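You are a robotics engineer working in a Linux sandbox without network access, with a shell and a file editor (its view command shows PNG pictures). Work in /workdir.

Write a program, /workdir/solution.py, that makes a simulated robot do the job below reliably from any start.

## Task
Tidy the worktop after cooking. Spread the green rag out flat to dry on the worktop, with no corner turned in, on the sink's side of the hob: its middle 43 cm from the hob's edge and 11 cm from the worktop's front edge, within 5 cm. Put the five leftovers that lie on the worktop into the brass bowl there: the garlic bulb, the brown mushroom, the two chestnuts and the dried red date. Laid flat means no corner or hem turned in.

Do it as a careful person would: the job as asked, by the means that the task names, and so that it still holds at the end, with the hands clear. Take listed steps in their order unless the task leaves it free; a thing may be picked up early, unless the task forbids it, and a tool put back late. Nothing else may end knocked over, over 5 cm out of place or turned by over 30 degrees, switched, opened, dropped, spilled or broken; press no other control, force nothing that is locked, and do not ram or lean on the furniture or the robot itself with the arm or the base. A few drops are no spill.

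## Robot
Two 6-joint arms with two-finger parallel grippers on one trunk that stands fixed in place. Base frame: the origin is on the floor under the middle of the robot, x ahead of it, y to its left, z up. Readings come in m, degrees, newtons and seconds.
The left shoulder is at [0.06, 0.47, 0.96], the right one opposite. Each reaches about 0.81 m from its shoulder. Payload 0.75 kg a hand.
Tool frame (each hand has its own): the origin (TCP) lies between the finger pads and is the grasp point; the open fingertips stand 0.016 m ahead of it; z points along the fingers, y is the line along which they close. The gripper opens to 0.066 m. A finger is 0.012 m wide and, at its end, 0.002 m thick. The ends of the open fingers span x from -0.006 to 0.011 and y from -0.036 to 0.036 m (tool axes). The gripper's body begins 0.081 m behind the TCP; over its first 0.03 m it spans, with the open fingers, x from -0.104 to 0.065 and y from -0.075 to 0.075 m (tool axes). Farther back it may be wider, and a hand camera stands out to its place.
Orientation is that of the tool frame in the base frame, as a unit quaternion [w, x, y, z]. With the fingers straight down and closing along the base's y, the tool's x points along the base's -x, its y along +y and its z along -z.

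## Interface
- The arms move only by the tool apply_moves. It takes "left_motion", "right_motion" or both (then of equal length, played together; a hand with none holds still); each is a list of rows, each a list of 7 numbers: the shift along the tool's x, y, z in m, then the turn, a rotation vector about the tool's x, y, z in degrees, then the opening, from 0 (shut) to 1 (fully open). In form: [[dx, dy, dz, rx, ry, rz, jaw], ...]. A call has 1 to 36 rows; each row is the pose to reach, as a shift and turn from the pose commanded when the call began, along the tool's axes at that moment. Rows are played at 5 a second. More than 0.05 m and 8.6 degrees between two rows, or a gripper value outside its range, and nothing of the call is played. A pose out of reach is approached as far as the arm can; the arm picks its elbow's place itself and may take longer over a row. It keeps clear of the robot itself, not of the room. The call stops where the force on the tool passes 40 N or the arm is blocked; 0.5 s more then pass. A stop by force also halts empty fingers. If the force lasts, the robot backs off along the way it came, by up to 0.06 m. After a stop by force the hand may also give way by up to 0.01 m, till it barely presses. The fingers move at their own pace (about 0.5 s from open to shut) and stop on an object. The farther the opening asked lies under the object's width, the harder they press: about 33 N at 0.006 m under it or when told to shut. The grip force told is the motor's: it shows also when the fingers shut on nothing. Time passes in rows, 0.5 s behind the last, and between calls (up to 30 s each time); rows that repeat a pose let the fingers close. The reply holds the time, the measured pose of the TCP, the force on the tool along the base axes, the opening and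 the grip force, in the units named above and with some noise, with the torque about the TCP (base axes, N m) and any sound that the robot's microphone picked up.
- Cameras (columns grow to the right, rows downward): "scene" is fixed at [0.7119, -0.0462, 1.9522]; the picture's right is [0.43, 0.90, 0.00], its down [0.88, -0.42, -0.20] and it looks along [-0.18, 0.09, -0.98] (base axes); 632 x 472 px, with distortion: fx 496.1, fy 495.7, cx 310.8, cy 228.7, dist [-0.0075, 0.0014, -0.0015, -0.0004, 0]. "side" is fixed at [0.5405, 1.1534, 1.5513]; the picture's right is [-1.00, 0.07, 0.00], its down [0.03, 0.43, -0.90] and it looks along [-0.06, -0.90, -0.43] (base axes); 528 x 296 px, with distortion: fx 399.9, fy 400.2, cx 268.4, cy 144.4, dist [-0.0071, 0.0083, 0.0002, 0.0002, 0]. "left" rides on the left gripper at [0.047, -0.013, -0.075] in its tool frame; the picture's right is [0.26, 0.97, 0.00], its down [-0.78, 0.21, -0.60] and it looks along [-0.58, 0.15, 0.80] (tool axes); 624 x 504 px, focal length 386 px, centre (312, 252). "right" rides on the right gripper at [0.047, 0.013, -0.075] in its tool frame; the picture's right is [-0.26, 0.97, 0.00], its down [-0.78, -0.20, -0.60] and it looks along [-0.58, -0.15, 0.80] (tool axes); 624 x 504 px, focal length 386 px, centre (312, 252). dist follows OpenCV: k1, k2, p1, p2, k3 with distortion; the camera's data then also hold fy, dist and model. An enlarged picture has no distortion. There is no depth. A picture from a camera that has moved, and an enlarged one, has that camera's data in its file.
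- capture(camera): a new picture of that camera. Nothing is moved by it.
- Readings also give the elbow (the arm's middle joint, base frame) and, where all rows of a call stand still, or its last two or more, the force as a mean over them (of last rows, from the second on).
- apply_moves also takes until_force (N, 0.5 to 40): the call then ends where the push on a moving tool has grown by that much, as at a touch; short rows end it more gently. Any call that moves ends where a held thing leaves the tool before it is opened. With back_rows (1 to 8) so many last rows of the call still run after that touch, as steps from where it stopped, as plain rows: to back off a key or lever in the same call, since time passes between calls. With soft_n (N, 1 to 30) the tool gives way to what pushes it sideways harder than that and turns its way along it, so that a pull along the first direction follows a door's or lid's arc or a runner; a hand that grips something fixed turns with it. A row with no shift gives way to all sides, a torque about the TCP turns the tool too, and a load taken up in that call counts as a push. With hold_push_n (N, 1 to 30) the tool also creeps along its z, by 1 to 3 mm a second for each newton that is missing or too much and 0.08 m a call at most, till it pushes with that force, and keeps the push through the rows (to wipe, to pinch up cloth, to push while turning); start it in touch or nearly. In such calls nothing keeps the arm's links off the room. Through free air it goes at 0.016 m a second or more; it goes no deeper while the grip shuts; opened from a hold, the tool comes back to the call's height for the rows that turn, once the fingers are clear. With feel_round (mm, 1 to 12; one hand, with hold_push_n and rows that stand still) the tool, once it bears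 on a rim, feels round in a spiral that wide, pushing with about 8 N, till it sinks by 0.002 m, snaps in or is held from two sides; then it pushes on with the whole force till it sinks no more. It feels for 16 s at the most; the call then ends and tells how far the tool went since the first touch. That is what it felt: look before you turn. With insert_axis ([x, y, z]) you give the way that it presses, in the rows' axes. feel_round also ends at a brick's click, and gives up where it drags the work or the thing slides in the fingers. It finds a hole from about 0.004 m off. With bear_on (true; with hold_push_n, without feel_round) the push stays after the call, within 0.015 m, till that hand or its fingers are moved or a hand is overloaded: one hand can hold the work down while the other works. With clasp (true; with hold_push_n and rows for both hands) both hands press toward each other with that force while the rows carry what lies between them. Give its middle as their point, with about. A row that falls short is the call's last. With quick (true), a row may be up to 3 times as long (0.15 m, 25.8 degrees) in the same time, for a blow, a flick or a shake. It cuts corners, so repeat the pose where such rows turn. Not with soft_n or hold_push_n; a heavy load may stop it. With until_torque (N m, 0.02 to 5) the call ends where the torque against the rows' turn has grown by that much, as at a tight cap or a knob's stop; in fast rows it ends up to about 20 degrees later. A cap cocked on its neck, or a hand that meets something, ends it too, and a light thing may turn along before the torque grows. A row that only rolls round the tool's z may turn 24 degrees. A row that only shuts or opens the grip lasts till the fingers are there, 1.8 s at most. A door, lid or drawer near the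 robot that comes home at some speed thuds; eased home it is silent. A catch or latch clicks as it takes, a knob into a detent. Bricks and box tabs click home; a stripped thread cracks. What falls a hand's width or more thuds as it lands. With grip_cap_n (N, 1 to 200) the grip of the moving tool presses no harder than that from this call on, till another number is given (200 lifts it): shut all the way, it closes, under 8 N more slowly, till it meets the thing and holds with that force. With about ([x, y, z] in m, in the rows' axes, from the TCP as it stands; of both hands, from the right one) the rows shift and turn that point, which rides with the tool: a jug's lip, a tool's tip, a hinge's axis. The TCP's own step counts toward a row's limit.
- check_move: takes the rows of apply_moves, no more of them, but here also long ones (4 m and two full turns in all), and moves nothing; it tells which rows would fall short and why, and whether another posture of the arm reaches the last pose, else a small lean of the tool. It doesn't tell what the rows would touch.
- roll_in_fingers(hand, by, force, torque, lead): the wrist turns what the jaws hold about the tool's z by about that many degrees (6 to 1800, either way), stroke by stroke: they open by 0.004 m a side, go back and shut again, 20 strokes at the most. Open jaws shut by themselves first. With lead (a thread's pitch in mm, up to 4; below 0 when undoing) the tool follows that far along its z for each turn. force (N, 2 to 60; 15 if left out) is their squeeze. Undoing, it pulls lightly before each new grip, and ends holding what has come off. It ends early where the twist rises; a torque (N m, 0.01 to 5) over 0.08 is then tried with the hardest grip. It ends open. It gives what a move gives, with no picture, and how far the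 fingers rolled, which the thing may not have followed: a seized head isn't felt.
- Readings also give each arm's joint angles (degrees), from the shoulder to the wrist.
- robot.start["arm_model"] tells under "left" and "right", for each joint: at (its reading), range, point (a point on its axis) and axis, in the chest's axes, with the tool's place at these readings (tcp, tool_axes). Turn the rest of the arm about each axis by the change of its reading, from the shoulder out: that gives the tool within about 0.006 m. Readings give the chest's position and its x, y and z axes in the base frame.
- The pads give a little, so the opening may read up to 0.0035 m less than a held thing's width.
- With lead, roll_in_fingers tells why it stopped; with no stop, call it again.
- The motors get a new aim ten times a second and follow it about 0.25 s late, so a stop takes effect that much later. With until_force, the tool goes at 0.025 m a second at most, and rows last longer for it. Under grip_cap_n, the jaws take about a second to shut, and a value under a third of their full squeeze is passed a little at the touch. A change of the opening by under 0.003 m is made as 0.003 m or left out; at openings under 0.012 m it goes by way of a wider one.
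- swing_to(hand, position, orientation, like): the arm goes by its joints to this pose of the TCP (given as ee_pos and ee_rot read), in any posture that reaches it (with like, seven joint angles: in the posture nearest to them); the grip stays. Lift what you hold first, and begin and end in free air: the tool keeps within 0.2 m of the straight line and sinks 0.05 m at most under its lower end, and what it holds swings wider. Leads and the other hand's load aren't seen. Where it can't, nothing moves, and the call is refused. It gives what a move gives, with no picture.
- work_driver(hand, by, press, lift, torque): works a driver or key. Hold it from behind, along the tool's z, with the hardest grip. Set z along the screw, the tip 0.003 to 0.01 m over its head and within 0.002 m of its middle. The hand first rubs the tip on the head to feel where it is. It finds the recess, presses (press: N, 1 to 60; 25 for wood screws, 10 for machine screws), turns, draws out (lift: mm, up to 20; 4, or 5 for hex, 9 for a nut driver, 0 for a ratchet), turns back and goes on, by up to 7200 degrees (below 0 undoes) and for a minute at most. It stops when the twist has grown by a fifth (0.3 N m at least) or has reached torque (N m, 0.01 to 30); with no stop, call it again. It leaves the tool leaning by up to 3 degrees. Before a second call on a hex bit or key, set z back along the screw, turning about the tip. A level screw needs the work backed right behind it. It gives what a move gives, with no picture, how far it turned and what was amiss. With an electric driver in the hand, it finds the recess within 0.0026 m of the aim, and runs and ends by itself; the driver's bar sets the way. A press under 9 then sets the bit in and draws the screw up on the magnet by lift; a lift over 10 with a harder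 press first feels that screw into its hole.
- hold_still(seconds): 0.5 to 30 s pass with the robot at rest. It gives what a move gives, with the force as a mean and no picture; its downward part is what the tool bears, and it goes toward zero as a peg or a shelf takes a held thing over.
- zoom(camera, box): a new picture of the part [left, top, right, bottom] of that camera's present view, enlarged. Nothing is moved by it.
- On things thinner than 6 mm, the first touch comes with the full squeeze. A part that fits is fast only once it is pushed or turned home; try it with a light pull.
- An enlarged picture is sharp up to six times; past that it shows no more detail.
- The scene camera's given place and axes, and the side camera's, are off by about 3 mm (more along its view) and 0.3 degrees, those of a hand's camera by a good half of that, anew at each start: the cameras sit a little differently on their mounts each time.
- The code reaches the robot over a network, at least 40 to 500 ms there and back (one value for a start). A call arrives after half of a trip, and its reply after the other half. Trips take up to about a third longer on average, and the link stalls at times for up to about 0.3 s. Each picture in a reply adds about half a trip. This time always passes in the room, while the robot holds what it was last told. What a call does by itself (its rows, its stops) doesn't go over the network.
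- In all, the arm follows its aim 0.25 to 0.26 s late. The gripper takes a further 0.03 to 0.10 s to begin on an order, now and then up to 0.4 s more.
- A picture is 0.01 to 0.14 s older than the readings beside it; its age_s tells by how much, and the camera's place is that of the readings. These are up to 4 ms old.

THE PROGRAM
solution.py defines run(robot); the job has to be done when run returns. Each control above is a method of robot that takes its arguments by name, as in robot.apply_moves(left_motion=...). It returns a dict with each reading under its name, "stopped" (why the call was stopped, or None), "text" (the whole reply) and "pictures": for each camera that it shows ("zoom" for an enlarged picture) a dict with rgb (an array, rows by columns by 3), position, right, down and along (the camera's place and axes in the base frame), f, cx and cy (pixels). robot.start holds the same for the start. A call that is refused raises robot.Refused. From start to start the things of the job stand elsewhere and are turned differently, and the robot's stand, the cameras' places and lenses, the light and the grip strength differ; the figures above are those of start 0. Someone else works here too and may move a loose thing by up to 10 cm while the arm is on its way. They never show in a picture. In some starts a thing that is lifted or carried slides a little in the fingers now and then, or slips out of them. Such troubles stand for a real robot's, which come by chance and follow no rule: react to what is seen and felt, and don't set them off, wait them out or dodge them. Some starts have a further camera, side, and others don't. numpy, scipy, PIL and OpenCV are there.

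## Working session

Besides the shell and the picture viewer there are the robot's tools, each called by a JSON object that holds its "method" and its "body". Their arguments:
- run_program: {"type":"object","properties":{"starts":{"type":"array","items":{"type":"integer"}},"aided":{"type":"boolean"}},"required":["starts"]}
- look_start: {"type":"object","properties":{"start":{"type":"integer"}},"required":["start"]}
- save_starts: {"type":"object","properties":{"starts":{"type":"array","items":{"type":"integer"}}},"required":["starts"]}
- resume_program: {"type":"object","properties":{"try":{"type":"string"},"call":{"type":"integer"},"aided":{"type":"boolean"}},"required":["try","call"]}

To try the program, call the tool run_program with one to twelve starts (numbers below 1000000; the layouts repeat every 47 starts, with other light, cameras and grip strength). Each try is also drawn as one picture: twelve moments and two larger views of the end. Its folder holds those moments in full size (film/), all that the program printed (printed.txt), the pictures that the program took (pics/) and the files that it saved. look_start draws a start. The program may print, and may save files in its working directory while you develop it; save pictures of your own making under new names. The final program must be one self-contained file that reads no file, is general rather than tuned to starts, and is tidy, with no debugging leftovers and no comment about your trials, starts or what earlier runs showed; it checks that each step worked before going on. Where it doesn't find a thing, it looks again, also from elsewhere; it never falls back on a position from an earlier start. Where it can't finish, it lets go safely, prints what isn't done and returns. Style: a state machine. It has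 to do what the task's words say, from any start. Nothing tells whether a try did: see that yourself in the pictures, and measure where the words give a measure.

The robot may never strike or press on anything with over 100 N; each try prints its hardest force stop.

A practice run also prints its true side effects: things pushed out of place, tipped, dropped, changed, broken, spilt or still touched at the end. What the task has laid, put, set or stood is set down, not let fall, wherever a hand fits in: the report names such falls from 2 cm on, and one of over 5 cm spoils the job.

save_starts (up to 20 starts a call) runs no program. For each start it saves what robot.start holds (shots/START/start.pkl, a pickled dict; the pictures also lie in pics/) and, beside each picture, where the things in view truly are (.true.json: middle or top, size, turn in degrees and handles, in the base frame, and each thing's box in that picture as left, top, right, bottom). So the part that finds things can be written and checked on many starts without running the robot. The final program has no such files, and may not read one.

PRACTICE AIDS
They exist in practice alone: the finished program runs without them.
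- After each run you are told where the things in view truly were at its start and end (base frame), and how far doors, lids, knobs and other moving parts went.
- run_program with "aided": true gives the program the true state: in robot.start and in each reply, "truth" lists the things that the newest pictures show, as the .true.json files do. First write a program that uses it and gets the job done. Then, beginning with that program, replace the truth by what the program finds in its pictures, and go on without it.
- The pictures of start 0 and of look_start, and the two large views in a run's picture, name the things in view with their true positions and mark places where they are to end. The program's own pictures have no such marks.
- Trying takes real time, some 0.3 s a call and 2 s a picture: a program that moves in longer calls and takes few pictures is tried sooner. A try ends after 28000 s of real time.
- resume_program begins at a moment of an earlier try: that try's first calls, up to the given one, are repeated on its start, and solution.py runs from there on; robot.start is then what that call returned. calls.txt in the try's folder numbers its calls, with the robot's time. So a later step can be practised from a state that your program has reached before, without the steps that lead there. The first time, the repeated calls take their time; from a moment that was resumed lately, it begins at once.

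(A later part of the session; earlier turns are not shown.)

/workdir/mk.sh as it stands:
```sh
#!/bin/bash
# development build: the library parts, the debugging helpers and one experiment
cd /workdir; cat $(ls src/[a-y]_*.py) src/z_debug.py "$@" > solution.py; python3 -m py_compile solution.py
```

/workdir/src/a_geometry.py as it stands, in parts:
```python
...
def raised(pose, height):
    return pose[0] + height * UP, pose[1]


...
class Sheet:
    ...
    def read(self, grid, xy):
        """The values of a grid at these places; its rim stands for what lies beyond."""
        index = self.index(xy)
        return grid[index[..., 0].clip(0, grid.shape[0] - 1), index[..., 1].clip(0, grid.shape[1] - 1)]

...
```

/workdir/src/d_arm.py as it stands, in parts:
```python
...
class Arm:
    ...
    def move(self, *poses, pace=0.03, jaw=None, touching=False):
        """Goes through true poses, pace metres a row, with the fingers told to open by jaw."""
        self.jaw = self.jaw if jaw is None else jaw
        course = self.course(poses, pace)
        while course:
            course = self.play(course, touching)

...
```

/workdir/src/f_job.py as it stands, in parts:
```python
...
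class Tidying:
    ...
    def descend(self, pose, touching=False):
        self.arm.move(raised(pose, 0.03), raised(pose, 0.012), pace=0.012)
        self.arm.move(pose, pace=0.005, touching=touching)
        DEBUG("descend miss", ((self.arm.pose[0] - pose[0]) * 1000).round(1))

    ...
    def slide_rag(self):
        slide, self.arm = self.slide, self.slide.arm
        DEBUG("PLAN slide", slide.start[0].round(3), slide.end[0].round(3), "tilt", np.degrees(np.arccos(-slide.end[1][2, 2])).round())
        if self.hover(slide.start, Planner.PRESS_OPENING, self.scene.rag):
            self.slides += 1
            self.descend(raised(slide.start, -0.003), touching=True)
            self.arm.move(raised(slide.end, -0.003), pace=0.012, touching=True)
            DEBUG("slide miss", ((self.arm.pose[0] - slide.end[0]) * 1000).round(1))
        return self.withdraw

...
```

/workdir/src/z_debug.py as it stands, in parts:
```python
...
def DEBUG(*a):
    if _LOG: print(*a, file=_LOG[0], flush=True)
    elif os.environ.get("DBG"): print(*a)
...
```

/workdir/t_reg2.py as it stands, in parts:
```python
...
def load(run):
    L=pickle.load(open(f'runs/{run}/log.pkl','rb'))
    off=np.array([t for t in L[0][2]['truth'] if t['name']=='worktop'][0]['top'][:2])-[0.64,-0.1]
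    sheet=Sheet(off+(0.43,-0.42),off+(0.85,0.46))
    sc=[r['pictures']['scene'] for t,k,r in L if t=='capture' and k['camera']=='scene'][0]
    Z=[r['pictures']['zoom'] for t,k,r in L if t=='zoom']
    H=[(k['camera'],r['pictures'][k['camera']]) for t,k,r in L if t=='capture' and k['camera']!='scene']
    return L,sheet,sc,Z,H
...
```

```bash
cd /workdir && grep -v '^   locate' runs/007_start5/debug.txt | grep -v '^move\|^  \[' | cut -c1-230
```

```text
STATE begin
STATE survey
SURVEY 0 rag (array([0.088, 0.643]), array([0.102, 0.15 ], dtype=float32)) bowl [ 0.517 -0.115] [('date', 0.487, -0.277), ('mushroom', 0.521, 0.015), ('chestnut', 0.486, 0.13), ('chestnut', 0.486, 0.074), ('garlic', 0.597, -0.235)
look left [0.2455 0.2407 1.0825] surprise mm [-4.2 -9.9  2.8] deg [ 4.6 -3.1 -2.4]
look right [ 0.2535 -0.2596  1.0776] surprise mm [ 3.9 -8.9 -1.3] deg [-0.   2.1 -1. ]
STATE decide
STATE pick
PLAN mushroom right worktop at [0.516 0.013 0.916] yaw 22 tilt 36 width 0.012 open 0.036 cost 1.3 2.9 release [ 0.526 -0.235  0.916] tilt 36.0
look right [0.4959 0.0084 0.9878] surprise mm [0.4 3.5 2.9] deg [-0.2 -0.1 -0.1]
still there mushroom 35 35 0
descend miss [-0.5 -0.6 -1.2]
grip right 0.0 t 23.5 jaw 0.0095 13.0
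STATE carry
STATE place
look right FAILED
place miss [ 0.  -0.4  1.5]
grip right 0.025500000000000002 t 33.9 jaw 0.0255 0.1
STATE withdraw
STATE survey
SURVEY 1 rag (array([0.088, 0.643]), array([0.102, 0.15 ], dtype=float32)) bowl [ 0.517 -0.115] [('date', 0.487, -0.277), ('mushroom', 0.531, -0.234), ('chestnut', 0.486, 0.13), ('chestnut', 0.486, 0.074), ('garlic', 0.597, -0.235
STATE decide
STATE slide_rag
PLAN slide [0.565 0.27  0.902] [0.58  0.058 0.902] tilt 32.0
look left [0.5434 0.2814 0.9674] surprise mm [-1.6  4.  -2.7] deg [-0.4  0.1  0.4]
still there rag 31 31 0
descend miss [ 0.1 -1.2  2.5]
slide miss [ 1.1 -1.1  2.1]
STATE withdraw
STATE survey
SURVEY 2 rag (array([0.092, 0.605]), array([0.101, 0.151], dtype=float32)) bowl [ 0.517 -0.115] [('date', 0.487, -0.277), ('mushroom', 0.531, -0.234), ('chestnut', 0.486, 0.13), ('chestnut', 0.486, 0.074), ('garlic', 0.596, -0.235
STATE decide
STATE slide_rag
PLAN slide [0.569 0.232 0.902] [0.58  0.058 0.902] tilt 32.0
look left [0.5494 0.2383 0.9711] surprise mm [-0.1 -0.4  0.3] deg [-0. -0. -0.]
still there rag 28 28 0
descend miss [ 1.  -0.1  2.5]
slide miss [ 0.1 -0.7  2.3]
STATE withdraw
STATE survey
SURVEY 3 rag (array([0.094, 0.595]), array([0.102, 0.15 ], dtype=float32)) bowl [ 0.517 -0.115] [('date', 0.486, -0.277), ('mushroom', 0.531, -0.234), ('chestnut', 0.486, 0.13), ('chestnut', 0.486, 0.074), ('garlic', 0.596, -0.235
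STATE decide
STATE slide_rag
PLAN slide [0.57  0.222 0.902] [0.579 0.058 0.902] tilt 32.0
look left [0.5516 0.2281 0.9715] surprise mm [ 0.2  0.  -0.2] deg [ 0.  0. -0.]
still there rag 27 27 0
descend miss [0.5 0.6 2.4]
slide miss [ 0.2 -0.4  1.7]
STATE withdraw
STATE survey
SURVEY 4 rag (array([0.095, 0.587]), array([0.101, 0.151], dtype=float32)) bowl [ 0.517 -0.115] [('date', 0.487, -0.277), ('mushroom', 0.531, -0.234), ('chestnut', 0.486, 0.13), ('chestnut', 0.486, 0.074), ('garlic', 0.597, -0.235
STATE decide
STATE slide_rag
PLAN slide [0.572 0.214 0.902] [0.579 0.058 0.902] tilt 32.0
look left [0.5535 0.2198 0.9732] surprise mm [-0.2 -0.1  0.2] deg [-0. -0. -0.]
still there rag 28 28 0
descend miss [ 0.2 -0.8  2.6]
slide miss [ 1.4 -1.1  2.2]
STATE withdraw
STATE survey
SURVEY 5 rag (array([0.096, 0.583]), array([0.101, 0.151], dtype=float32)) bowl [ 0.517 -0.115] [('date', 0.487, -0.277), ('mushroom', 0.531, -0.234), ('chestnut', 0.486, 0.13), ('chestnut', 0.486, 0.074), ('garlic', 0.596, -0.235
STATE decide
STATE slide_rag
PLAN slide [0.573 0.211 0.902] [0.579 0.058 0.902] tilt 32.0
look left [0.553  0.2164 0.9711] surprise mm [ 0.2 -0.1  0. ] deg [ 0. -0.  0.]
still there rag 28 28 0
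descend miss [ 0.5 -0.   2.7]
slide miss [ 0.2 -1.5  1.7]
STATE withdraw
STATE survey
SURVEY 6 rag (array([0.097, 0.581]), array([0.101, 0.151], dtype=float32)) bowl [ 0.517 -0.115] [('date', 0.487, -0.277), ('mushroom', 0.531, -0.234), ('chestnut', 0.486, 0.13), ('chestnut', 0.486, 0.074), ('garlic', 0.597, -0.235
STATE decide
STATE slide_rag
PLAN slide [0.573 0.209 0.902] [0.578 0.058 0.902] tilt 32.0
look left [0.5538 0.2142 0.9724] surprise mm [ 0.  -0.1 -0.1] deg [-0.  0. -0.]
still there rag 28 28 0
descend miss [0.9 0.3 2.5]
slide miss [-0.5 -2.   1.7]
STATE withdraw
STATE survey
SURVEY 7 rag (array([0.098, 0.573]), array([0.101, 0.151], dtype=float32)) bowl [ 0.517 -0.115] [('date', 0.486, -0.277), ('mushroom', 0.531, -0.234), ('chestnut', 0.486, 0.13), ('chestnut', 0.486, 0.074), ('garlic', 0.596, -0.235
STATE decide
  direct date ('right', np.float64(0.2), np.float64(1.9))
STATE pick
PLAN date right bowl at [ 0.487 -0.277  0.899] yaw 0 tilt 8 width 0.021 open 0.045 cost 0.2 1.9 release [ 0.522 -0.106  0.91 ] tilt 16.0
look right [ 0.4817 -0.2797  0.9719] surprise mm [-1.  -2.2 -1. ] deg [0.3 0.  0. ]
still there date 60 60 0
descend miss [-0.4  0.2 -0.4]
grip right 0.0 t 192.4 jaw 0.019 10.5
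STATE carry
STATE place
look right [ 0.5226 -0.1038  0.9628] surprise mm [ 0.2  0.9 -0.2] deg [-0.2  0.1  0. ]
still there bowl 39 27 0
place miss [-0.5 -1.2 -2.9]
grip right 0.034999999999999996 t 203.9 jaw 0.035 0.1
STATE withdraw
STATE survey
SURVEY 8 rag (array([0.098, 0.573]), array([0.101, 0.151], dtype=float32)) bowl [ 0.517 -0.115] [('mushroom', 0.531, -0.234), ('chestnut', 0.486, 0.13), ('chestnut', 0.486, 0.074), ('garlic', 0.596, -0.235)] in: ['date']
STATE decide
  direct chestnut ('right', np.float64(5.1), np.float64(8.0))
  direct chestnut ('right', np.float64(1.4), np.float64(4.1))
STATE pick
PLAN chestnut right bowl at [0.483 0.073 0.899] yaw 52 tilt 40 width 0.03 open 0.054 cost 1.4 4.1 release [ 0.523 -0.103  0.927] tilt 16.0
look right [0.4673 0.054  0.9684] surprise mm [-0.8  2.   1.3] deg [-0.2 -0.1 -0. ]
still there chestnut 60 60 0
descend miss [ 0.  -0.5  0.7]
grip right 0.0 t 225.0 jaw 0.0285 11.1
STATE carry
STATE place
look right [ 0.5258 -0.1051  0.9627] surprise mm [ 0.9 -2.1 -1.5] deg [0.2 0.1 0.1]
still there bowl 38 26 0
place miss [-0.6  0.5  1.2]
grip right 0.0445 t 235.9 jaw 0.0445 0.1
STATE withdraw
STATE survey
SURVEY 9 rag (array([0.098, 0.573]), array([0.101, 0.151], dtype=float32)) bowl [ 0.517 -0.115] [('mushroom', 0.531, -0.234), ('chestnut', 0.486, 0.13), ('garlic', 0.597, -0.236)] in: ['date']
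STATE decide
  direct chestnut ('right', np.float64(2.7), np.float64(5.7))
STATE pick
PLAN chestnut right bowl at [0.482 0.127 0.898] yaw 49 tilt 52 width 0.031 open 0.054 cost 2.7 5.7 release [ 0.534 -0.102  0.925] tilt 24.0
look right [0.4588 0.1065 0.9637] surprise mm [-2.1  2.1  2. ] deg [-0.5 -0.2 -0. ]
still there chestnut 48 48 0
descend miss [ 1.1 -0.2  1.5]
grip right 0.0 t 257.4 jaw 0.0283 11.8
STATE carry
STATE place
look right [ 0.5358 -0.1042  0.9625] surprise mm [ 1.  -2.9 -1.5] deg [0.4 0.2 0.2]
still there bowl 32 24 0
place miss [ 0.1 -0.4 -0.2]
grip right 0.0443 t 268.5 jaw 0.0442 0.1
STATE withdraw
STATE survey
SURVEY 10 rag (array([0.098, 0.573]), array([0.101, 0.151], dtype=float32)) bowl [ 0.517 -0.115] [('mushroom', 0.531, -0.234), ('garlic', 0.596, -0.236)] in: ['date']
STATE decide
  direct mushroom ('right', np.float64(0.1), np.float64(1.7))
STATE pick
PLAN mushroom right bowl at [ 0.532 -0.233  0.914] yaw 27 tilt 0 width 0.012 open 0.036 cost 0.1 1.7 release [ 0.51  -0.126  0.935] tilt 8.0
look right [ 0.5322 -0.233   0.9909] surprise mm [-0.6 -1.2  0.1] deg [0.3 0.  0.2]
still there mushroom 60 60 0
descend miss [ 0.   0.8 -1.2]
grip right 0.0 t 289.1 jaw 0.0095 12.8
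STATE carry
STATE place
look right [ 0.5106 -0.1255  0.9795] surprise mm [ 0.4  0.3 -0.6] deg [-0.1 -0.1 -0.1]
still there bowl 48 38 9
place miss [-0.4  1.4  3.4]
grip right 0.025500000000000002 t 299.5 jaw 0.0255 0.1
STATE withdraw
STATE survey
SURVEY 11 rag (array([0.098, 0.573]), array([0.101, 0.151], dtype=float32)) bowl [ 0.517 -0.115] [('garlic', 0.597, -0.236)] in: ['date', 'mushroom', 'chestnut']
STATE decide
  direct garlic ('right', np.float64(0.5), np.float64(3.9))
STATE pick
PLAN garlic right bowl at [ 0.6   -0.236  0.9  ] yaw -6 tilt 16 width 0.048 open 0.066 cost 0.5 3.9 release [ 0.525 -0.103  0.938] tilt 16.0
look right [ 0.5885 -0.2353  0.9753] surprise mm [-0.4 -0.5  0.6] deg [-0.  -0.2  0. ]
still there garlic 60 48 12
descend miss [-0.9  0.   1.2]
grip right 0.0 t 320.2 jaw 0.0437 11.2
STATE carry
STATE place
look right [ 0.5258 -0.101   0.9618] surprise mm [0.1 1.  0.1] deg [-0.2  0.2 -0. ]
still there bowl 35 15 11
place miss [0.8 0.2 1.9]
grip right 0.0597 t 329.6 jaw 0.0597 0.1
STATE withdraw
STATE survey
SURVEY 12 rag (array([0.098, 0.573]), array([0.101, 0.151], dtype=float32)) bowl [ 0.517 -0.115] [] in: ['mushroom', 'garlic']
STATE decide
STATE finish
```

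View /workdir/start0/pics/000_scene.png

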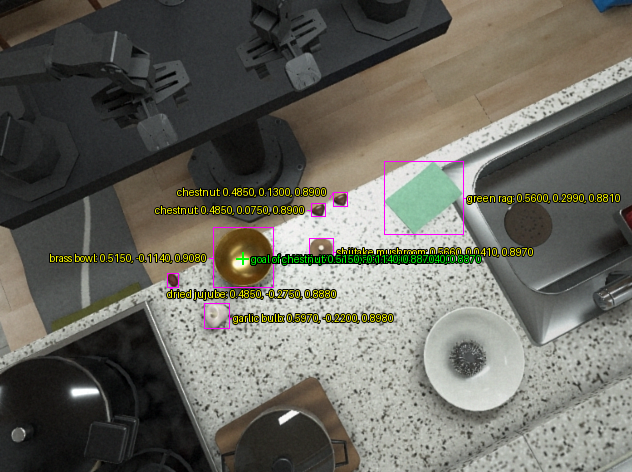

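```bash
cd /workdir && ls exp runs; grep -n 'slide_rag' -A12 runs/007_start5/debug.txt | grep -v locate | head -40 | cut -c1-260; cat runs/007_start5/calls.txt | head -40 | cut -c1-200
```

```text
exp:
e1.py
e2.py
e3.py

runs:
004_start0
005_start43
006_start14
006_start18
006_start2
006_start26
006_start34
006_start42
006_start5
006_start8
007_start5
48:STATE slide_rag
49-PLAN slide [0.565 0.27  0.902] [0.58  0.058 0.902] tilt 32.0
50-move left 13 t 46.8 miss mm [-0.4 -0.3 -1.4] ways [-1  1 -1  1 -1 -1] travel [-27.1  29.   -7.7  -2.4 -48.6 -23.7] excess [-0.02 -0.16  0.07 -0.05 -0.19  0.24] F [-14.8, 3.7, -0.7] jaw 0.05 0.0
51-  [26 capture]
54-look left [0.5434 0.2814 0.9674] surprise mm [-1.6  4.  -2.7] deg [-0.4  0.1  0.4]
55-still there rag 31 31 0
56-move left 8 t 50.2 miss mm [-0.4 -1.  -0.8] ways [ 1  1  1  1 -1  1] travel [ 0.3  8.2 -0.8  0.6 -7.6  0.4] excess [-0.08 -0.24  0.12 -0.26 -0.28 -0.1 ] F [3.0, -0.9, 6.3] jaw 0.05 0.1
57-move left 4 t 51.9 miss mm [ 0.2 -1.2  2.4] ways [ 1  1  1  1 -1 -1] travel [ 0.   0.7  0.9 -0.1 -2.  -0.3] excess [-0.11 -0.01  0.17 -0.2  -0.25  0.13] F [2.5, -0.4, 7.9] jaw 0.05 0.1
58-descend miss [ 0.1 -1.2  2.5]
59-move left 20 t 56.9 miss mm [ 1.1 -1.1  5. ] ways [ 1  1 -1 -1  1  1] travel [ 17.   26.  -47.2  -2.9  21.2   5.8] excess [ 0.04  0.01  0.85 -0.29 -0.5  -0.  ] F [-21.3, 18.6, -2.1] jaw 0.05 0.1
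60-slide miss [ 1.1 -1.1  2.1]
--
68:STATE slide_rag
69-PLAN slide [0.569 0.232 0.902] [0.58  0.058 0.902] tilt 32.0
70-move left 13 t 70.3 miss mm [-0.  -1.1 -0.4] ways [-1  1 -1  1 -1 -1] travel [-23.   31.2 -12.7  -2.1 -49.9 -15.1] excess [-0.1  -0.19  0.27 -0.03 -0.26  0.13] F [-14.2, 6.6, -0.8] jaw 0.05 0.0
71-  [37 capture]
74-look left [0.5494 0.2383 0.9711] surprise mm [-0.1 -0.4  0.3] deg [-0. -0. -0.]
75-still there rag 28 28 0
76-move left 8 t 73.8 miss mm [-1.  -0.5  0.8] ways [-1  1  1 -1 -1  1] travel [-0.3  7.3  0.4 -0.1 -8.   0.3] excess [-0.1   0.12 -0.3  -0.21  0.03 -0.08] F [2.5, -1.1, 6.2] jaw 0.05 0.0
77-move left 4 t 75.5 miss mm [ 1.  -0.1  2.4] ways [-1  1  1 -1 -1  1] travel [-0.   1.   0.5 -0.5 -1.7  0.2] excess [-0.06  0.27 -0.17 -0.1   0.09 -0.25] F [2.3, -0.9, 8.3] jaw 0.05 0.0
78-descend miss [ 1.  -0.1  2.5]
79-move left 17 t 79.9 miss mm [ 0.1 -0.8  5.2] ways [ 1  1 -1  1  1 -1] travel [ 13.1  22.2 -40.9   1.1  18.5  -1.5] excess [-0.03  0.4   0.12 -0.06 -0.1   0.07] F [-21.8, 18.4, -2.8] jaw 0.05 0.1
80-slide miss [ 0.1 -0.7  2.3]
--
88:STATE slide_rag
89-PLAN slide [0.57  0.222 0.902] [0.579 0.058 0.902] tilt 32.0
90-move left 13 t 93.3 miss mm [ 0.6 -1.4  0.2] ways [-1  1 -1 -1 -1 -1] travel [-21.6  32.2 -14.5  -3.6 -49.4 -12.2] excess [-0.06 -0.2   0.36 -0.23 -0.13  0.55] F [-12.5, 6.0, -0.4] jaw 0.05 0.2
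91-  [48 capture]
94-look left [0.5516 0.2281 0.9715] surprise mm [ 0.2  0.  -0.2] deg [ 0.  0. -0.]
95-still there rag 27 27 0
96-move left 8 t 96.7 miss mm [-0.7  0.2  0.7] ways [-1  1  1 -1 -1  1] travel [-0.5  7.1  0.8 -0.3 -8.3  0.4] excess [ 0.11  0.23 -0.62 -0.41  0.61  0.22] F [2.4, -1.0, 5.9] jaw 0.05 0.1
97-move left 4 t 98.4 miss mm [0.5 0.7 2.4] ways [-1  1  1 -1 -1  1] travel [-0.   1.2 -0.1 -0.4 -0.6  0.7] excess [ 0.12  0.33 -0.3  -0.44  0.    0.02] F [-3.3, 1.3, 7.0] jaw 0.05 0.3
98-descend miss [0.5 0.6 2.4]
99-move left 17 t 102.8 miss mm [ 0.2 -0.5  4.6] ways [ 1  1 -1  1  1 -1] travel [ 11.9  20.9 -38.3   2.9  16.7  -4.8] excess [ 0.    0.41 -0.02 -0.16  0.03  0.05] F [-21.3, 18.8, -2.1] jaw 0.05 0.0
100-slide miss [ 0.2 -0.4  1.7]
--
108:STATE slide_rag
109-PLAN slide [0.572 0.214 0.902] [0.579 0.058 0.902] tilt 32.0
110-move left 13 t 116.4 miss mm [ 1.3 -1.1  1.5] ways [-1  1 -1 -1 -1 -1] travel [-20.5  33.  -15.7  -5.3 -49.2  -9.4] excess [ 0.03 -0.09  0.35 -0.2   0.06  0.5 ] F [-4.7, 1.7, 3.1] jaw 0.05 0.0
111-  [59 capture]
1 2.8 s apply_moves
2 5.5 s apply_moves
3 5.8 s capture
4 6.9 s zoom
5 7.5 s zoom
6 8.1 s zoom
7 9.3 s capture
8 10.2 s capture
9 15.3 s apply_moves
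10 15.8 s capture
11 18.8 s apply_moves
12 20.8 s apply_moves
13 23.5 s apply_moves
14 28.5 s apply_moves
15 28.9 s capture
16 30.7 s apply_moves
17 32.2 s apply_moves
18 33.9 s apply_moves
19 36.2 s apply_moves
20 39.6 s apply_moves
21 40.1 s capture
22 40.8 s zoom
23 41.4 s zoom
24 42.1 s zoom
25 46.8 s apply_moves
26 47.3 s capture
27 50.2 s apply_moves
28 51.9 s apply_moves
29 56.9 s apply_moves
30 59.5 s apply_moves
31 63.4 s apply_moves
32 63.9 s capture
33 64.5 s zoom
34 65.1 s zoom
35 65.7 s zoom
36 70.3 s apply_moves
37 70.8 s capture
38 73.8 s apply_moves
39 75.5 s apply_moves
40 79.9 s apply_moves
```

```bash
cd /workdir && grep -l -i 'rag\|slide' exp/*; cat shots/0/*scene*.true.json 2>/dev/null | head -60; ls shots/0 shots/0/pics
```

```text
exp/e2.py
shots/0:
pics
start.pkl

shots/0/pics:
000_left.json
000_left.png
000_left.true.json
000_right.json
000_right.png
000_right.true.json
000_scene.json
000_scene.png
000_scene.true.json
000_side.json
000_side.png
000_side.true.json
```

```bash
cd /workdir && cat exp/e2.py; python3 -c "
import json
d=json.load(open('shots/0/pics/000_scene.true.json'))
for t in (d if isinstance(d,list) else d.get('things',d)): print(t)
"; ls runs/005_start43 runs/004_start0; cat runs/005_start43/printed.txt | cut -c1-220 | head -70
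```

```text
def zoom_at(robot,cam,p,half):
    pic=robot.start['pictures'][cam]; u,v=project(pic,p); d=np.linalg.norm(p-pic['position']); r=half*pic['f']/d
    h,w=pic['rgb'].shape[:2]
    return robot.zoom(camera=cam,box=[int(max(0,u-r)),int(max(0,v-r*h/w)),int(min(w,u+r)),int(min(h,v+r*h/w))])['pictures']['zoom']
def truth(r,name): return [t for t in r['truth'] if name in t['name']]
def run(robot):
    robot=Rec(robot)
    try: go(robot)
    finally: robot.save()
def go(robot):
    sheet=Sheet((0.42,-0.5),(0.9,0.5))
    pics=[robot.start['pictures']['scene']]+[zoom_at(robot,'scene',above((0.62,y),0),0.25) for y in (0.25,0,-0.25)]
    M=SpeckleMap(sheet,pics)
    zoom_at(robot,'side',above((0.515,-0.114),0.03),0.14)
    zoom_at(robot,'side',above((0.6,-0.05),0.02),0.14)
    L=Arm(robot,'left'); L.look(M)
    L.settle((above((0.56,0.26),0.10),tool_axes(0,0)),jaw=0.04); L.look(M)
    zoom_at(robot,'side',above((0.56,0.26),0.17),0.24)
    L.settle((above((0.56,0.26),0.10),tool_axes(-90,0)),jaw=0.066); L.look(M)
    zoom_at(robot,'side',above((0.56,0.26),0.17),0.24)
    R=tool_axes(-30,15); xy=np.array([0.555,0.255])
    L.settle((above(xy,0.05),R),jaw=0.05); L.look(M)
    L.settle((above(xy,0.025),R),pace=0.008); L.look(M)
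    for h in (0.02,0.016,0.012,0.008):
        L.move((above(xy,h),R),pace=0.004); L.look(M)
    zoom_at(robot,'side',above(xy,0.03),0.14)
    for k in range(1,5):
        p=xy+np.array([0.005,-0.052])*k
        try: L.move((above(p,0.008),tool_axes(-30-2*k,15+3*k)),pace=0.008)
        except Halted as e: print(e)
        L.look(M); r=robot.capture(camera='scene'); print(truth(r,'rag'))
    L.move((above(p,0.06),L.pose[1]),pace=0.008);L.look(M)
    L.move((above((0.4,0.3),0.2),tool_axes(-30,0)))
    r=robot.capture(camera='scene'); print(truth(r,'rag'))
{'name': 'green rag', 'centre': [0.56, 0.299, 0.881], 'corners': [[0.625, 0.239, 0.881], [0.591, 0.381, 0.881], [0.495, 0.359, 0.881], [0.528, 0.216, 0.881]], 'top_z': 0.886, 'own_corners': [[0.495, 0.359, 0.881], [0.528, 0.216, 0.881], [0.625, 0.239, 0.881], [0.591, 0.381, 0.881]], 'lies_open': 1.0, 'box': [384, 161, 463, 234]}
{'name': 'worktop', 'top': [0.64, -0.1, 0.88], 'size': [0.42, 0.28], 'yaw': -90.0}
{'name': 'dried jujube', 'centre': [0.485, -0.275, 0.888], 'size': [0.021, 0.032, 0.017], 'yaw': -90.0, 'tilt': 0, 'foot_top_z': [0.88, 0.897], 'box': [167, 273, 178, 287]}
{'name': 'brass bowl', 'centre': [0.515, -0.114, 0.908], 'size': [0.124, 0.124, 0.056], 'yaw': -90.0, 'tilt': 0, 'foot_top_z': [0.88, 0.936], 'box': [213, 227, 273, 287]}
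{'name': 'garlic bulb', 'centre': [0.597, -0.22, 0.898], 'size': [0.05, 0.05, 0.036], 'yaw': -6.0, 'tilt': 10, 'foot_top_z': [0.874, 0.921], 'box': [204, 303, 229, 328]}
{'name': 'shiitake mushroom', 'centre': [0.566, 0.041, 0.897], 'size': [0.052, 0.052, 0.034], 'yaw': -33.0, 'tilt': 0, 'foot_top_z': [0.88, 0.914], 'box': [309, 238, 333, 261]}
{'name': 'chestnut', 'centre': [0.485, 0.075, 0.89], 'size': [0.033, 0.032, 0.019], 'yaw': -90.0, 'tilt': 0, 'foot_top_z': [0.88, 0.899], 'box': [311, 203, 325, 216]}
{'name': 'chestnut', 'centre': [0.485, 0.13, 0.89], 'size': [0.033, 0.032, 0.019], 'yaw': -90.0, 'tilt': 0, 'foot_top_z': [0.88, 0.899], 'box': [333, 192, 347, 206]}
runs/004_start0:
calls.txt
film
film.png
log.pkl
pics
printed.txt
solution.py

runs/005_start43:
calls.txt
film
film.png
log.pkl
pics
printed.txt
solution.py
look left [0.2609 0.125  1.1258] surprise mm [-4.2  5.3  3.4] deg [ 0.3  0.6 -1.7]
move left 18 t 6.0 miss mm [-0.6  1.  -1.1] ways [-1.  1. -1. -1.  1. -1.] lag [-0.02  0.57 -0.85 -0.7   0.38 -0.58] F [-26.8, 10.9, -8.3] None
move left 1 t 6.8 miss mm [ 2.2 -1.7 -0.2] ways [ 1.  0. -1. -1. -1. -1.] lag [ 0.34 -0.13  0.48 -0.83 -0.71 -0.2 ] F [-20.0, 8.3, -4.5] None
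move left 1 t 7.7 miss mm [ 0.2 -0.4 -4.1] ways [ 0. -1.  1. -1. -1.  1.] lag [ 0.3  -2.02  0.04 -0.92 -0.01  0.28] F [31.4, -13.5, 6.7] None
move left 1 t 8.6 miss mm [-1.2  0.8 -1.8] ways [ 0.  0. -1. -1.  1.  0.] lag [ 0.29 -2.05 -0.53 -0.82  0.11  0.19] F [-1.8, 1.0, -9.0] None
look left [0.5612 0.2619 0.9761] surprise mm [ 2.4  1.1 -2.1] deg [-0.1  0.1  0. ]
move left 19 t 13.6 miss mm [ 0.  -0.9 -1.5] ways [ 1. -1.  1.  1. -1. -1.] lag [ 0.27 -2.3   0.53 -0.38 -0.48 -0.38] F [5.3, -2.6, -3.8] None
move left 1 t 14.4 miss mm [ 0.6  0.4 -1. ] ways [ 0. -1.  1. -1. -1. -1.] lag [ 0.3  -2.31  0.5  -0.75 -0.38 -0.02] F [11.9, -4.0, -2.4] None
move left 1 t 15.4 miss mm [-2.9  0.5  1.5] ways [ 0. -1.  0.  1.  1.  1.] lag [ 0.29 -1.85 -0.11 -0.33 -0.11  0.14] F [-3.5, 1.7, -7.8] None
move left 1 t 16.3 miss mm [ 0.3 -0.4  0.1] ways [ 0.  1. -1. -1. -1. -1.] lag [ 0.27  0.3  -0.07 -0.85 -0.58 -0.11] F [-22.6, 8.9, -5.3] None
look left [0.5593 0.2573 0.9803] surprise mm [-1.  -2.3  0.2] deg [-0.1  0.1  0.1]
move left 13 t 20.4 miss mm [-0.3  0.7  0.3] ways [ 1. -1.  1. -1. -1.  1.] lag [ 0.39 -1.97  0.39 -0.86 -0.53  0.43] F [21.3, -8.6, -0.1] None
look left [0.5548 0.2578 0.93  ] surprise mm [ 0.1  2.1 -0.3] deg [ 0.  -0.  -0.1]
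move left 4 t 22.3 miss mm [-0.4 -0.8  0.3] ways [ 1.  1.  1.  0. -1.  1.] lag [ 0.23  0.44  0.44 -0.65 -0.56  0.09] F [4.0, -1.3, 6.3] None
look left [0.5546 0.2542 0.9053] surprise mm [ 0.  -0.1 -0. ] deg [0. 0. 0.]
move left 2 t 23.7 miss mm [-0.  -1.1  1. ] ways [-1.  1.  1.  1. -1. -1.] lag [-0.15  0.49  0.5  -0.36 -0.52 -0.06] F [0.3, -0.6, 7.1] None
look left [0.5547 0.2538 0.9008] surprise mm [-0.3 -0.1 -0.2] deg [-0. -0.  0.]
move left 2 t 25.1 miss mm [ 1.6 -1.3  4.6] ways [-1.  1.  1. -1. -1.  1.] lag [-0.15  0.85  0.64 -1.08 -0.32  0.5 ] F [5.7, -2.2, 12.0] None
look left [0.5565 0.2537 0.9008] surprise mm [-0.1  0.   0.2] deg [-0. -0.  0.]
move left 3 t 26.7 miss mm [ 2.6 -1.4  8.8] ways [ 0.  1.  1. -1. -1.  1.] lag [-0.16  1.58  0.91 -1.06 -0.2   0.34] F [10.2, -6.0, 19.6] None
look left [0.5573 0.2534 0.9011] surprise mm [-0.3 -0.2  0.4] deg [-0. -0. -0.]
move left 4 t 28.5 miss mm [ 3.2 -1.7 13. ] ways [ 0.  1.  1.  0. -1. -1.] lag [-0.12  2.82  1.03 -1.14  0.14  0.  ] F [10.6, -4.2, 28.2] None
look left [0.5578 0.2534 0.9012] surprise mm [-0.4  0.1  0.3] deg [-0. -0.  0.]
move left 7 t 31.1 miss mm [ 7.6  5.5 13.8] ways [ 1.  1. -1. -1. -1.  1.] lag [ 0.83  3.89  0.72 -0.3   0.07 -0.51] F [-15.9, 13.0, 23.5] None
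look left [0.5679 0.2081 0.9017] surprise mm [ 0.3 -0.4 -0.1] deg [-0.  0. -0.]
[{'name': 'green rag', 'centre': [0.575, 0.253, 0.881], 'corners': [[0.64, 0.193, 0.881], [0.605, 0.335, 0.881], [0.51, 0.314, 0.881], [0.544, 0.169, 0.88]], 'top_z': 0.886, 'own_corners': [[0.51, 0.314, 0.881], [0.544, 
move left 8 t 33.9 miss mm [ 6.6  5.5 13.4] ways [ 1.  1. -1.  1.  1.  1.] lag [ 1.26  4.54  0.58 -0.24  0.45 -0.01] F [-16.1, 15.5, 24.9] None
look left [0.5715 0.1562 0.9012] surprise mm [-0.1 -0.3 -0.1] deg [-0. -0. -0.]
[{'name': 'green rag', 'centre': [0.581, 0.201, 0.881], 'corners': [[0.644, 0.138, 0.881], [0.615, 0.282, 0.881], [0.519, 0.265, 0.881], [0.547, 0.119, 0.88]], 'top_z': 0.886, 'own_corners': [[0.519, 0.265, 0.881], [0.54
move left 8 t 36.8 miss mm [ 4.9  1.3 13.4] ways [ 1.  1. -1. -1.  1.  1.] lag [ 1.1   4.72  1.3   0.01  0.2  -0.44] F [-20.2, 21.5, 23.7] None
look left [0.5747 0.0998 0.9016] surprise mm [-0.2 -0.4  0.3] deg [0. 0. 0.]
[{'name': 'green rag', 'centre': [0.588, 0.144, 0.881], 'corners': [[0.648, 0.079, 0.881], [0.625, 0.224, 0.881], [0.528, 0.21, 0.881], [0.55, 0.063, 0.88]], 'top_z': 0.886, 'own_corners': [[0.528, 0.21, 0.881], [0.55, 0
move left 7 t 39.3 miss mm [ 2.1 11.5 13.9] ways [ 1.  1. -1. -1.  1.  1.] lag [0. 0. 0. 0. 0. 0.] F [23.2, -19.1, 4.7] stopped in row 7 (left hand): the force on the tool passed its limit at 40 N (the readings are from 
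stopped in row 7 (left hand): the force on the tool passed its limit at 40 N (the readings are from after the stop); the commanded pose is now the measured one
look left [0.5776 0.0581 0.9017] surprise mm [ 0.4 -0.4 -0.2] deg [-0.   0.  -0.1]
[{'name': 'green rag', 'centre': [0.593, 0.102, 0.881], 'corners': [[0.651, 0.035, 0.881], [0.632, 0.18, 0.881], [0.534, 0.169, 0.881], [0.553, 0.022, 0.88]], 'top_z': 0.886, 'own_corners': [[0.534, 0.169, 0.881], [0.553
move left 6 t 41.6 miss mm [ -6.5   3.2 -38. ] ways [ 1.  1. -1. -1.  1.  1.] lag [ 0.79  2.3  -1.26 -0.08  0.54  0.2 ] F [-20.8, 20.0, 2.0] None
look left [0.5686 0.05   0.9021] surprise mm [ 0.1 -0.3  0.1] deg [0.1 0.  0. ]
move left 18 t 46.2 miss mm [  0.9   1.9 -10.8] ways [-1. -1.  1. -1.  1. -1.] lag [ 0.53 -0.64  0.31 -0.38  0.19  0.44] F [14.0, -7.2, 3.7] None
[{'name': 'green rag', 'centre': [0.575, 0.114, 0.881], 'corners': [[0.638, 0.176, 0.881], [0.542, 0.197, 0.881], [0.513, 0.052, 0.881], [0.609, 0.032, 0.881]], 'top_z': 0.886, 'own_corners': [[0.542, 0.197, 0.881], [0.5
```

```bash
cd /workdir && grep -A3 'STATE withdraw' runs/007_start5/debug.txt | grep '^move' | cut -c1-240
```

```text
move right 7 t 36.2 miss mm [-0.2  0.1 -0.7] ways [-1 -1 -1  1  1 -1] travel [-0.  -4.4 -5.   0.2  9.7 -0.7] excess [ 0.19 -0.12  0.15 -0.13 -0.32  0.55] F [-0.5, -0.2, -10.2] jaw 0.0255 0.0
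move right 12 t 39.6 miss mm [-0.6 -0.5 -0.2] ways [ 1 -1 -1  1  1  1] travel [ 23.7 -25.5   1.1   0.1  60.   21.1] excess [-0.07  0.21 -0.14  0.05  0.11 -0.18] F [-0.3, -1.6, -10.3] jaw 0.0255 0.1
move left 8 t 59.5 miss mm [ -1.1  -1.  -14.8] ways [ 1  1 -1  1  1 -1] travel [  0.2   1.  -12.1   0.1  12.2  -0.4] excess [-0.13 -0.87 -0.83  0.06  0.63  0.  ] F [-7.4, 5.7, -7.0] jaw 0.05 0.0
move left 15 t 63.4 miss mm [-0.6  1.6 -1. ] ways [ 1 -1  1  1  1  1] travel [ 10.1 -63.2  65.8   1.3  28.3  16.3] excess [-0.12  0.51 -0.72  0.27  0.55 -0.46] F [9.3, -8.4, 4.5] jaw 0.05 0.1
move left 8 t 82.4 miss mm [ 0.1 -1.8 -4.4] ways [ 1  1 -1  1  1 -1] travel [  0.1   1.  -13.9   0.5  13.3  -0.8] excess [-0.09 -1.08  1.39 -0.24 -0.74  0.35] F [-16.4, 13.7, -6.6] jaw 0.05 0.1
move left 15 t 86.4 miss mm [-0.6  1.9 -1. ] ways [ 1 -1  1  1  1  1] travel [ 10.  -62.7  66.7   1.1  27.8  16.4] excess [-0.01  0.45 -0.65  0.19  0.34 -0.16] F [8.1, -7.4, 2.7] jaw 0.05 0.1
move left 8 t 105.3 miss mm [ 0.1 -1.7 -1.2] ways [ 1  1 -1  1  1 -1] travel [  0.1   0.1 -12.7   0.3  12.5  -0.7] excess [-0.1  -0.34  0.4  -0.01  0.01  0.24] F [-18.9, 15.7, -7.4] jaw 0.05 0.0
move left 15 t 109.3 miss mm [-0.4  1.8 -0.3] ways [ 1 -1  1  1  1  1] travel [  9.9 -61.5  64.7   1.5  29.2  16.3] excess [ 0.1   0.28 -0.36  0.03  0.04 -0.15] F [6.8, -5.2, 1.2] jaw 0.05 0.0
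move left 8 t 128.1 miss mm [ 1.1 -1.6 -1.2] ways [ 1  1 -1  1  1 -1] travel [  0.1   1.  -14.4   0.2  13.4  -0.6] excess [-0.08 -1.04  1.8   0.05 -0.84  0.2 ] F [-4.7, 4.2, -1.8] jaw 0.05 0.0
move left 15 t 132.1 miss mm [-0.5  1.7 -0. ] ways [ 1 -1  1  1  1  1] travel [ 10.  -62.8  67.1   1.5  27.7  16.4] excess [-0.07  0.45 -0.48  0.23  0.23 -0.38] F [10.0, -7.5, 3.5] jaw 0.05 0.0
move left 8 t 150.8 miss mm [ 0.4 -0.8 -4.6] ways [ 1  1 -1  1  1 -1] travel [  0.1   0.6 -13.1   0.1  12.8  -0.4] excess [-0.17 -0.74  0.64  0.14 -0.25 -0.02] F [-16.6, 14.9, -6.9] jaw 0.05 0.1
move left 15 t 154.8 miss mm [-0.5  1.4 -1.7] ways [ 1 -1  1  1  1  1] travel [  9.8 -62.2  65.6   1.7  28.2  15.9] excess [ 0.02  0.42 -0.75  0.05  0.54 -0.14] F [8.8, -9.1, 2.9] jaw 0.05 0.0
move left 8 t 173.5 miss mm [-0.1 -0.7 -2.9] ways [ 1  1 -1  1  1 -1] travel [  0.1   0.3 -12.8   0.2  12.8  -0.4] excess [-0.25 -0.49  0.47  0.05 -0.26 -0.08] F [-17.5, 14.8, -6.6] jaw 0.05 0.0
move left 15 t 177.4 miss mm [-0.1  1.9 -1.6] ways [ 1 -1  1  1  1  1] travel [  9.7 -61.8  65.2   1.6  28.3  15.5] excess [ 0.06  0.38 -0.7   0.17  0.46 -0.02] F [7.1, -7.9, 2.7] jaw 0.05 0.1
move right 7 t 206.2 miss mm [1.  0.1 3.1] ways [-1 -1 -1 -1  1  1] travel [ 0.  -1.8 -9.6 -0.6 11.   1.2] excess [ 0.03  0.13  0.4   0.3  -0.14 -0.26] F [-1.1, -0.1, -7.7] jaw 0.035 0.1
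move right 13 t 209.7 miss mm [-0.  -1.4 -1.5] ways [ 1 -1  1  1  1  1] travel [ 13.4 -50.6  47.8  -4.3  18.6  36.8] excess [ 0.12  0.11 -0.38  0.05  0.08  0.15] F [8.9, 9.0, 4.4] jaw 0.035 0.0
move right 6 t 238.1 miss mm [ 0.3 -0.2  3.1] ways [ 1 -1 -1 -1  1  1] travel [ 0.1 -0.9 -7.3 -0.5  8.   1.2] excess [-0.25  0.15  0.3   0.33 -0.24 -0.54] F [-1.0, -0.6, -9.4] jaw 0.0445 0.0
move right 13 t 241.6 miss mm [-0.  -0.7 -1.8] ways [ 1 -1  1  1  1  1] travel [ 13.  -51.2  49.2  -4.2  17.8  36.4] excess [ 0.03  0.01 -0.35  0.05  0.14 -0.05] F [9.5, 10.4, 5.6] jaw 0.0445 0.0
move right 6 t 270.6 miss mm [ 0.2 -0.1  1.9] ways [-1 -1 -1  1  1 -1] travel [-0.1 -2.1 -6.   0.3  7.8 -0. ] excess [ 0.01  0.3  -0.12 -0.08  0.17 -0.12] F [-4.3, -2.6, -9.7] jaw 0.0442 0.0
move right 13 t 274.2 miss mm [-0.1  0.2 -1.3] ways [ 1 -1  1  1  1  1] travel [ 12.4 -46.5  38.9   0.4  31.7  20.1] excess [-0.19  0.01 -0.24  0.15  0.26 -0.4 ] F [7.7, 10.2, 3.6] jaw 0.0442 0.0
move right 6 t 301.6 miss mm [0.2 0.1 4.7] ways [ 1 -1 -1  1  1  1] travel [ 0.1 -0.8 -5.8 -0.3  6.   0.7] excess [-0.31  0.55 -0.15  0.2   0.25 -0.43] F [0.8, 0.8, -7.1] jaw 0.0255 0.0
move right 13 t 305.2 miss mm [ 1.3 -0.7 -2.2] ways [ 1 -1  1 -1  1  1] travel [ 13.1 -51.4  51.1  -2.2   8.8  35.5] excess [ 0.14 -0.11 -0.27  0.11  0.26  0.28] F [9.2, 9.4, 4.4] jaw 0.0255 0.1
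move right 5 t 331.6 miss mm [-0.4  0.8  3. ] ways [ 1 -1 -1 -1  1  1] travel [ 0.1 -0.6 -5.3 -0.1  5.7  0. ] excess [-0.09  0.18  0.28  0.   -0.21 -0.18] F [-4.8, -3.4, -9.3] jaw 0.0597 0.2
move right 13 t 335.2 miss mm [-0.4 -0.2 -2.1] ways [ 1 -1  1  1  1  1] travel [ 11.8 -51.5  49.5   0.1  18.3  20.2] excess [-0.12  0.11 -0.5   0.11  0.37 -0.44] F [8.5, 11.0, 6.5] jaw 0.0597 0.1
```

```bash
cd /workdir && ls runs/007_start5/pics | tr '\n' ' '; python3 - <<'E'
import pickle
log=pickle.load(open('/workdir/runs/007_start5/log.pkl','rb'))
for i in (28,29,30): print(log[i][0], log[i][2]['text'][:1500])
E
```

```text
000_left.json 000_left.png 000_right.json 000_right.png 000_scene.json 000_scene.png 000_side.json 000_side.png 004_scene.json 004_scene.png 005_zoom.json 005_zoom.png 006_zoom.json 006_zoom.png 007_zoom.json 007_zoom.png 008_left.json 008_left.png 009_right.json 009_right.png 012_right.json 012_right.png 019_right.json 019_right.png 027_scene.json 027_scene.png 028_zoom.json 028_zoom.png 029_zoom.json 029_zoom.png 030_zoom.json 030_zoom.png 033_left.json 033_left.png 041_scene.json 041_scene.png 042_zoom.json 042_zoom.png 043_zoom.json 043_zoom.png 044_zoom.json 044_zoom.png 047_left.json 047_left.png 055_scene.json 055_scene.png 056_zoom.json 056_zoom.png 057_zoom.json 057_zoom.png 058_zoom.json 058_zoom.png 061_left.json 061_left.png 069_scene.json 069_scene.png 070_zoom.json 070_zoom.png 071_zoom.json 071_zoom.png 072_zoom.json 072_zoom.png 075_left.json 075_left.png 082_scene.json 082_scene.png 083_zoom.json 083_zoom.png 084_zoom.json 084_zoom.png 085_zoom.json 085_zoom.png 087_left.json 087_left.png 095_scene.json 095_scene.png 096_zoom.json 096_zoom.png 097_zoom.json 097_zoom.png 098_zoom.json 098_zoom.png 100_left.json 100_left.png 108_scene.json 108_scene.png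 109_zoom.json 109_zoom.png 110_zoom.json 110_zoom.png 111_zoom.json 111_zoom.png 113_right.json 113_right.png 119_right.json 119_right.png 127_scene.json 127_scene.png 128_zoom.json 128_zoom.png 129_zoom.json 129_zoom.png 130_zoom.json 130_zoom.png 132_right.json 132_right.png 138_right.json 138_right.png 145_scene.json 145_scene.png 146_zoom.json 146_zoom.png 147_zoom.json 147_zoom.png 148_zoom.json 148_zoom.png 150_right.json 150_right.png 156_right.json 156_right.png 163_scene.json 163_scene.png 164_zoom.json 164_zoom.png 165_zoom.json 165_zoom.png 166_zoom.json 166_zoom.png 168_right.json 168_right.png 174_right.json 174_right.png 181_scene.json 181_scene.png 182_zoom.json 182_zoom.png 183_zoom.json 183_zoom.png 184_zoom.json 184_zoom.png 186_right.json 186_right.png 192_right.json 192_right.png 198_scene.json 198_scene.png 199_zoom.json 199_zoom.png 200_zoom.json 200_zoom.png 201_zoom.json 201_zoom.png apply_moves t: 51.9
left_ee_pos: [0.5612, 0.2683, 0.8924]
left_ee_rot: [0.24, 0.231, 0.943, -0.028]
left_wrist_force: [2.5, -0.4, 7.9]
left_wrist_torque: [0.14, 0.39, -0.03]
left_opening: 0.05
left_finger_force: 0.1
left_joint angles: [22.2, 24.9, 0.0, 92.5, -1.3, 34.7, -4.4]
left_elbow: [0.2271, 0.402, 1.2071]
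right_ee_pos: [0.245, -0.2427, 1.0841]
right_ee_rot: [0.021, -0.248, 0.969, 0.006]
right_wrist_force: [2.4, 2.1, -1.4]
right_wrist_torque: [0.17, -0.08, 0.02]
right_opening: 0.0255
right_finger_force: 0.0
right_joint angles: [51.5, -14.0, 0.0, 100.5, -0.9, 91.2, 22.7]
right_elbow: [0.0508, -0.4818, 1.265]
left joints allow a turn about the tool's z of: [170.0, -180.0]
chest position: [0.0002, 0.0001, 0.9602]
chest axes: [[1.0, 0.0, 0.0001], [0.0, 1.0, 0.0], [-0.0001, 0.0, 1.0]]
apply_moves t: 56.9
left_ee_pos: [0.5811, 0.0609, 0.8949]
left_ee_rot: [0.239, 0.326, 0.913, -0.05]
left_wrist_force: [-21.3, 18.6, -2.1]
left_wrist_torque: [-0.28, -0.25, -0.05]
left_opening: 0.05
left_finger_force: 0.1
left_joint angles: [39.3, 50.9, 0.0, 45.2, -4.6, 56.0, 1.6]
left_elbow: [0.2689, 0.2991, 1.103]
right_ee_pos: [0.2447, -0.2431, 1.0852]
right_ee_rot: [0.022, -0.248, 0.969, 0.006]
right_wrist_force: [2.3, 3.0, -2.0]
right_wrist_torque: [0.2, -0.11, -0.01]
right_opening: 0.0255
right_finger_force: 0.1
right_joint angles: [51.5, -14.1, 0.0, 100.4, -0.9, 91.2, 22.7]
right_elbow: [0.0508, -0.4818, 1.265]
left joints allow a turn about the tool's z of: [170.0, -170.0]
chest position: [0.0002, 0.0001, 0.9602]
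chest axes: [[1.0, 0.0, 0.0], [0.0, 1.0, 0.0], [0.0, 0.0, 1.0]]
apply_moves t: 59.5
left_ee_pos: [0.5806, 0.0606, 0.9462]
left_ee_rot: [0.231, 0.324, 0.916, -0.045]
left_wrist_force: [-7.4, 5.7, -7.0]
left_wrist_torque: [-0.15, -0.33, 0.03]
left_opening: 0.05
left_finger_force: 0.0
left_joint angles: [39.4, 52.0, 0.0, 33.0, -4.4, 68.1, 1.0]
left_elbow: [0.271, 0.2971, 1.098]
right_ee_pos: [0.2448, -0.2432, 1.0855]
right_ee_rot: [0.023, -0.248, 0.969, 0.007]
right_wrist_force: [2.0, 2.7, -1.9]
right_wrist_torque: [0.15, -0.1, -0.01]
right_opening: 0.0255
right_finger_force: 0.0
right_joint angles: [51.5, -14.1, 0.0, 100.4, -0.9, 91.2, 22.7]
right_elbow: [0.05, -0.4819, 1.2651]
left joints allow a turn about the tool's z of: [170.0, -170.0]
chest position: [0.0002, 0.0001, 0.9602]
chest axes: [[1.0, 0.0, 0.0], [0.0, 1.0, 0.0], [0.0, 0.0, 1.0]]
```

```bash
cd /workdir && python3 - <<'E'
import re
p='src/f_job.py'; s=open(p).read()
s=s.replace("self.descend(raised(slide.start, -0.003), touching=True)","self.descend(raised(slide.start, -0.009), touching=True)")
s=s.replace("self.arm.move(raised(slide.end, -0.003), pace=0.012, touching=True)","self.arm.move(raised(slide.end, -0.009), pace=0.008, touching=True)")
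open(p,'w').write(s)
p='src/z_debug.py'; s=open(p).read()
s=s.replace("""            return r
        return g""","""            if n == "capture" and k["camera"] == "scene" and "truth" in r:
                DEBUG("TRUTH", [(t["name"].split()[-1], *t["centre"], t.get("tilt", t.get("lies_open"))) for t in r["truth"] if "centre" in t])
            return r
        return g""")
open(p,'w').write(s)
E
./mk.sh
```

```text
(no output)
```

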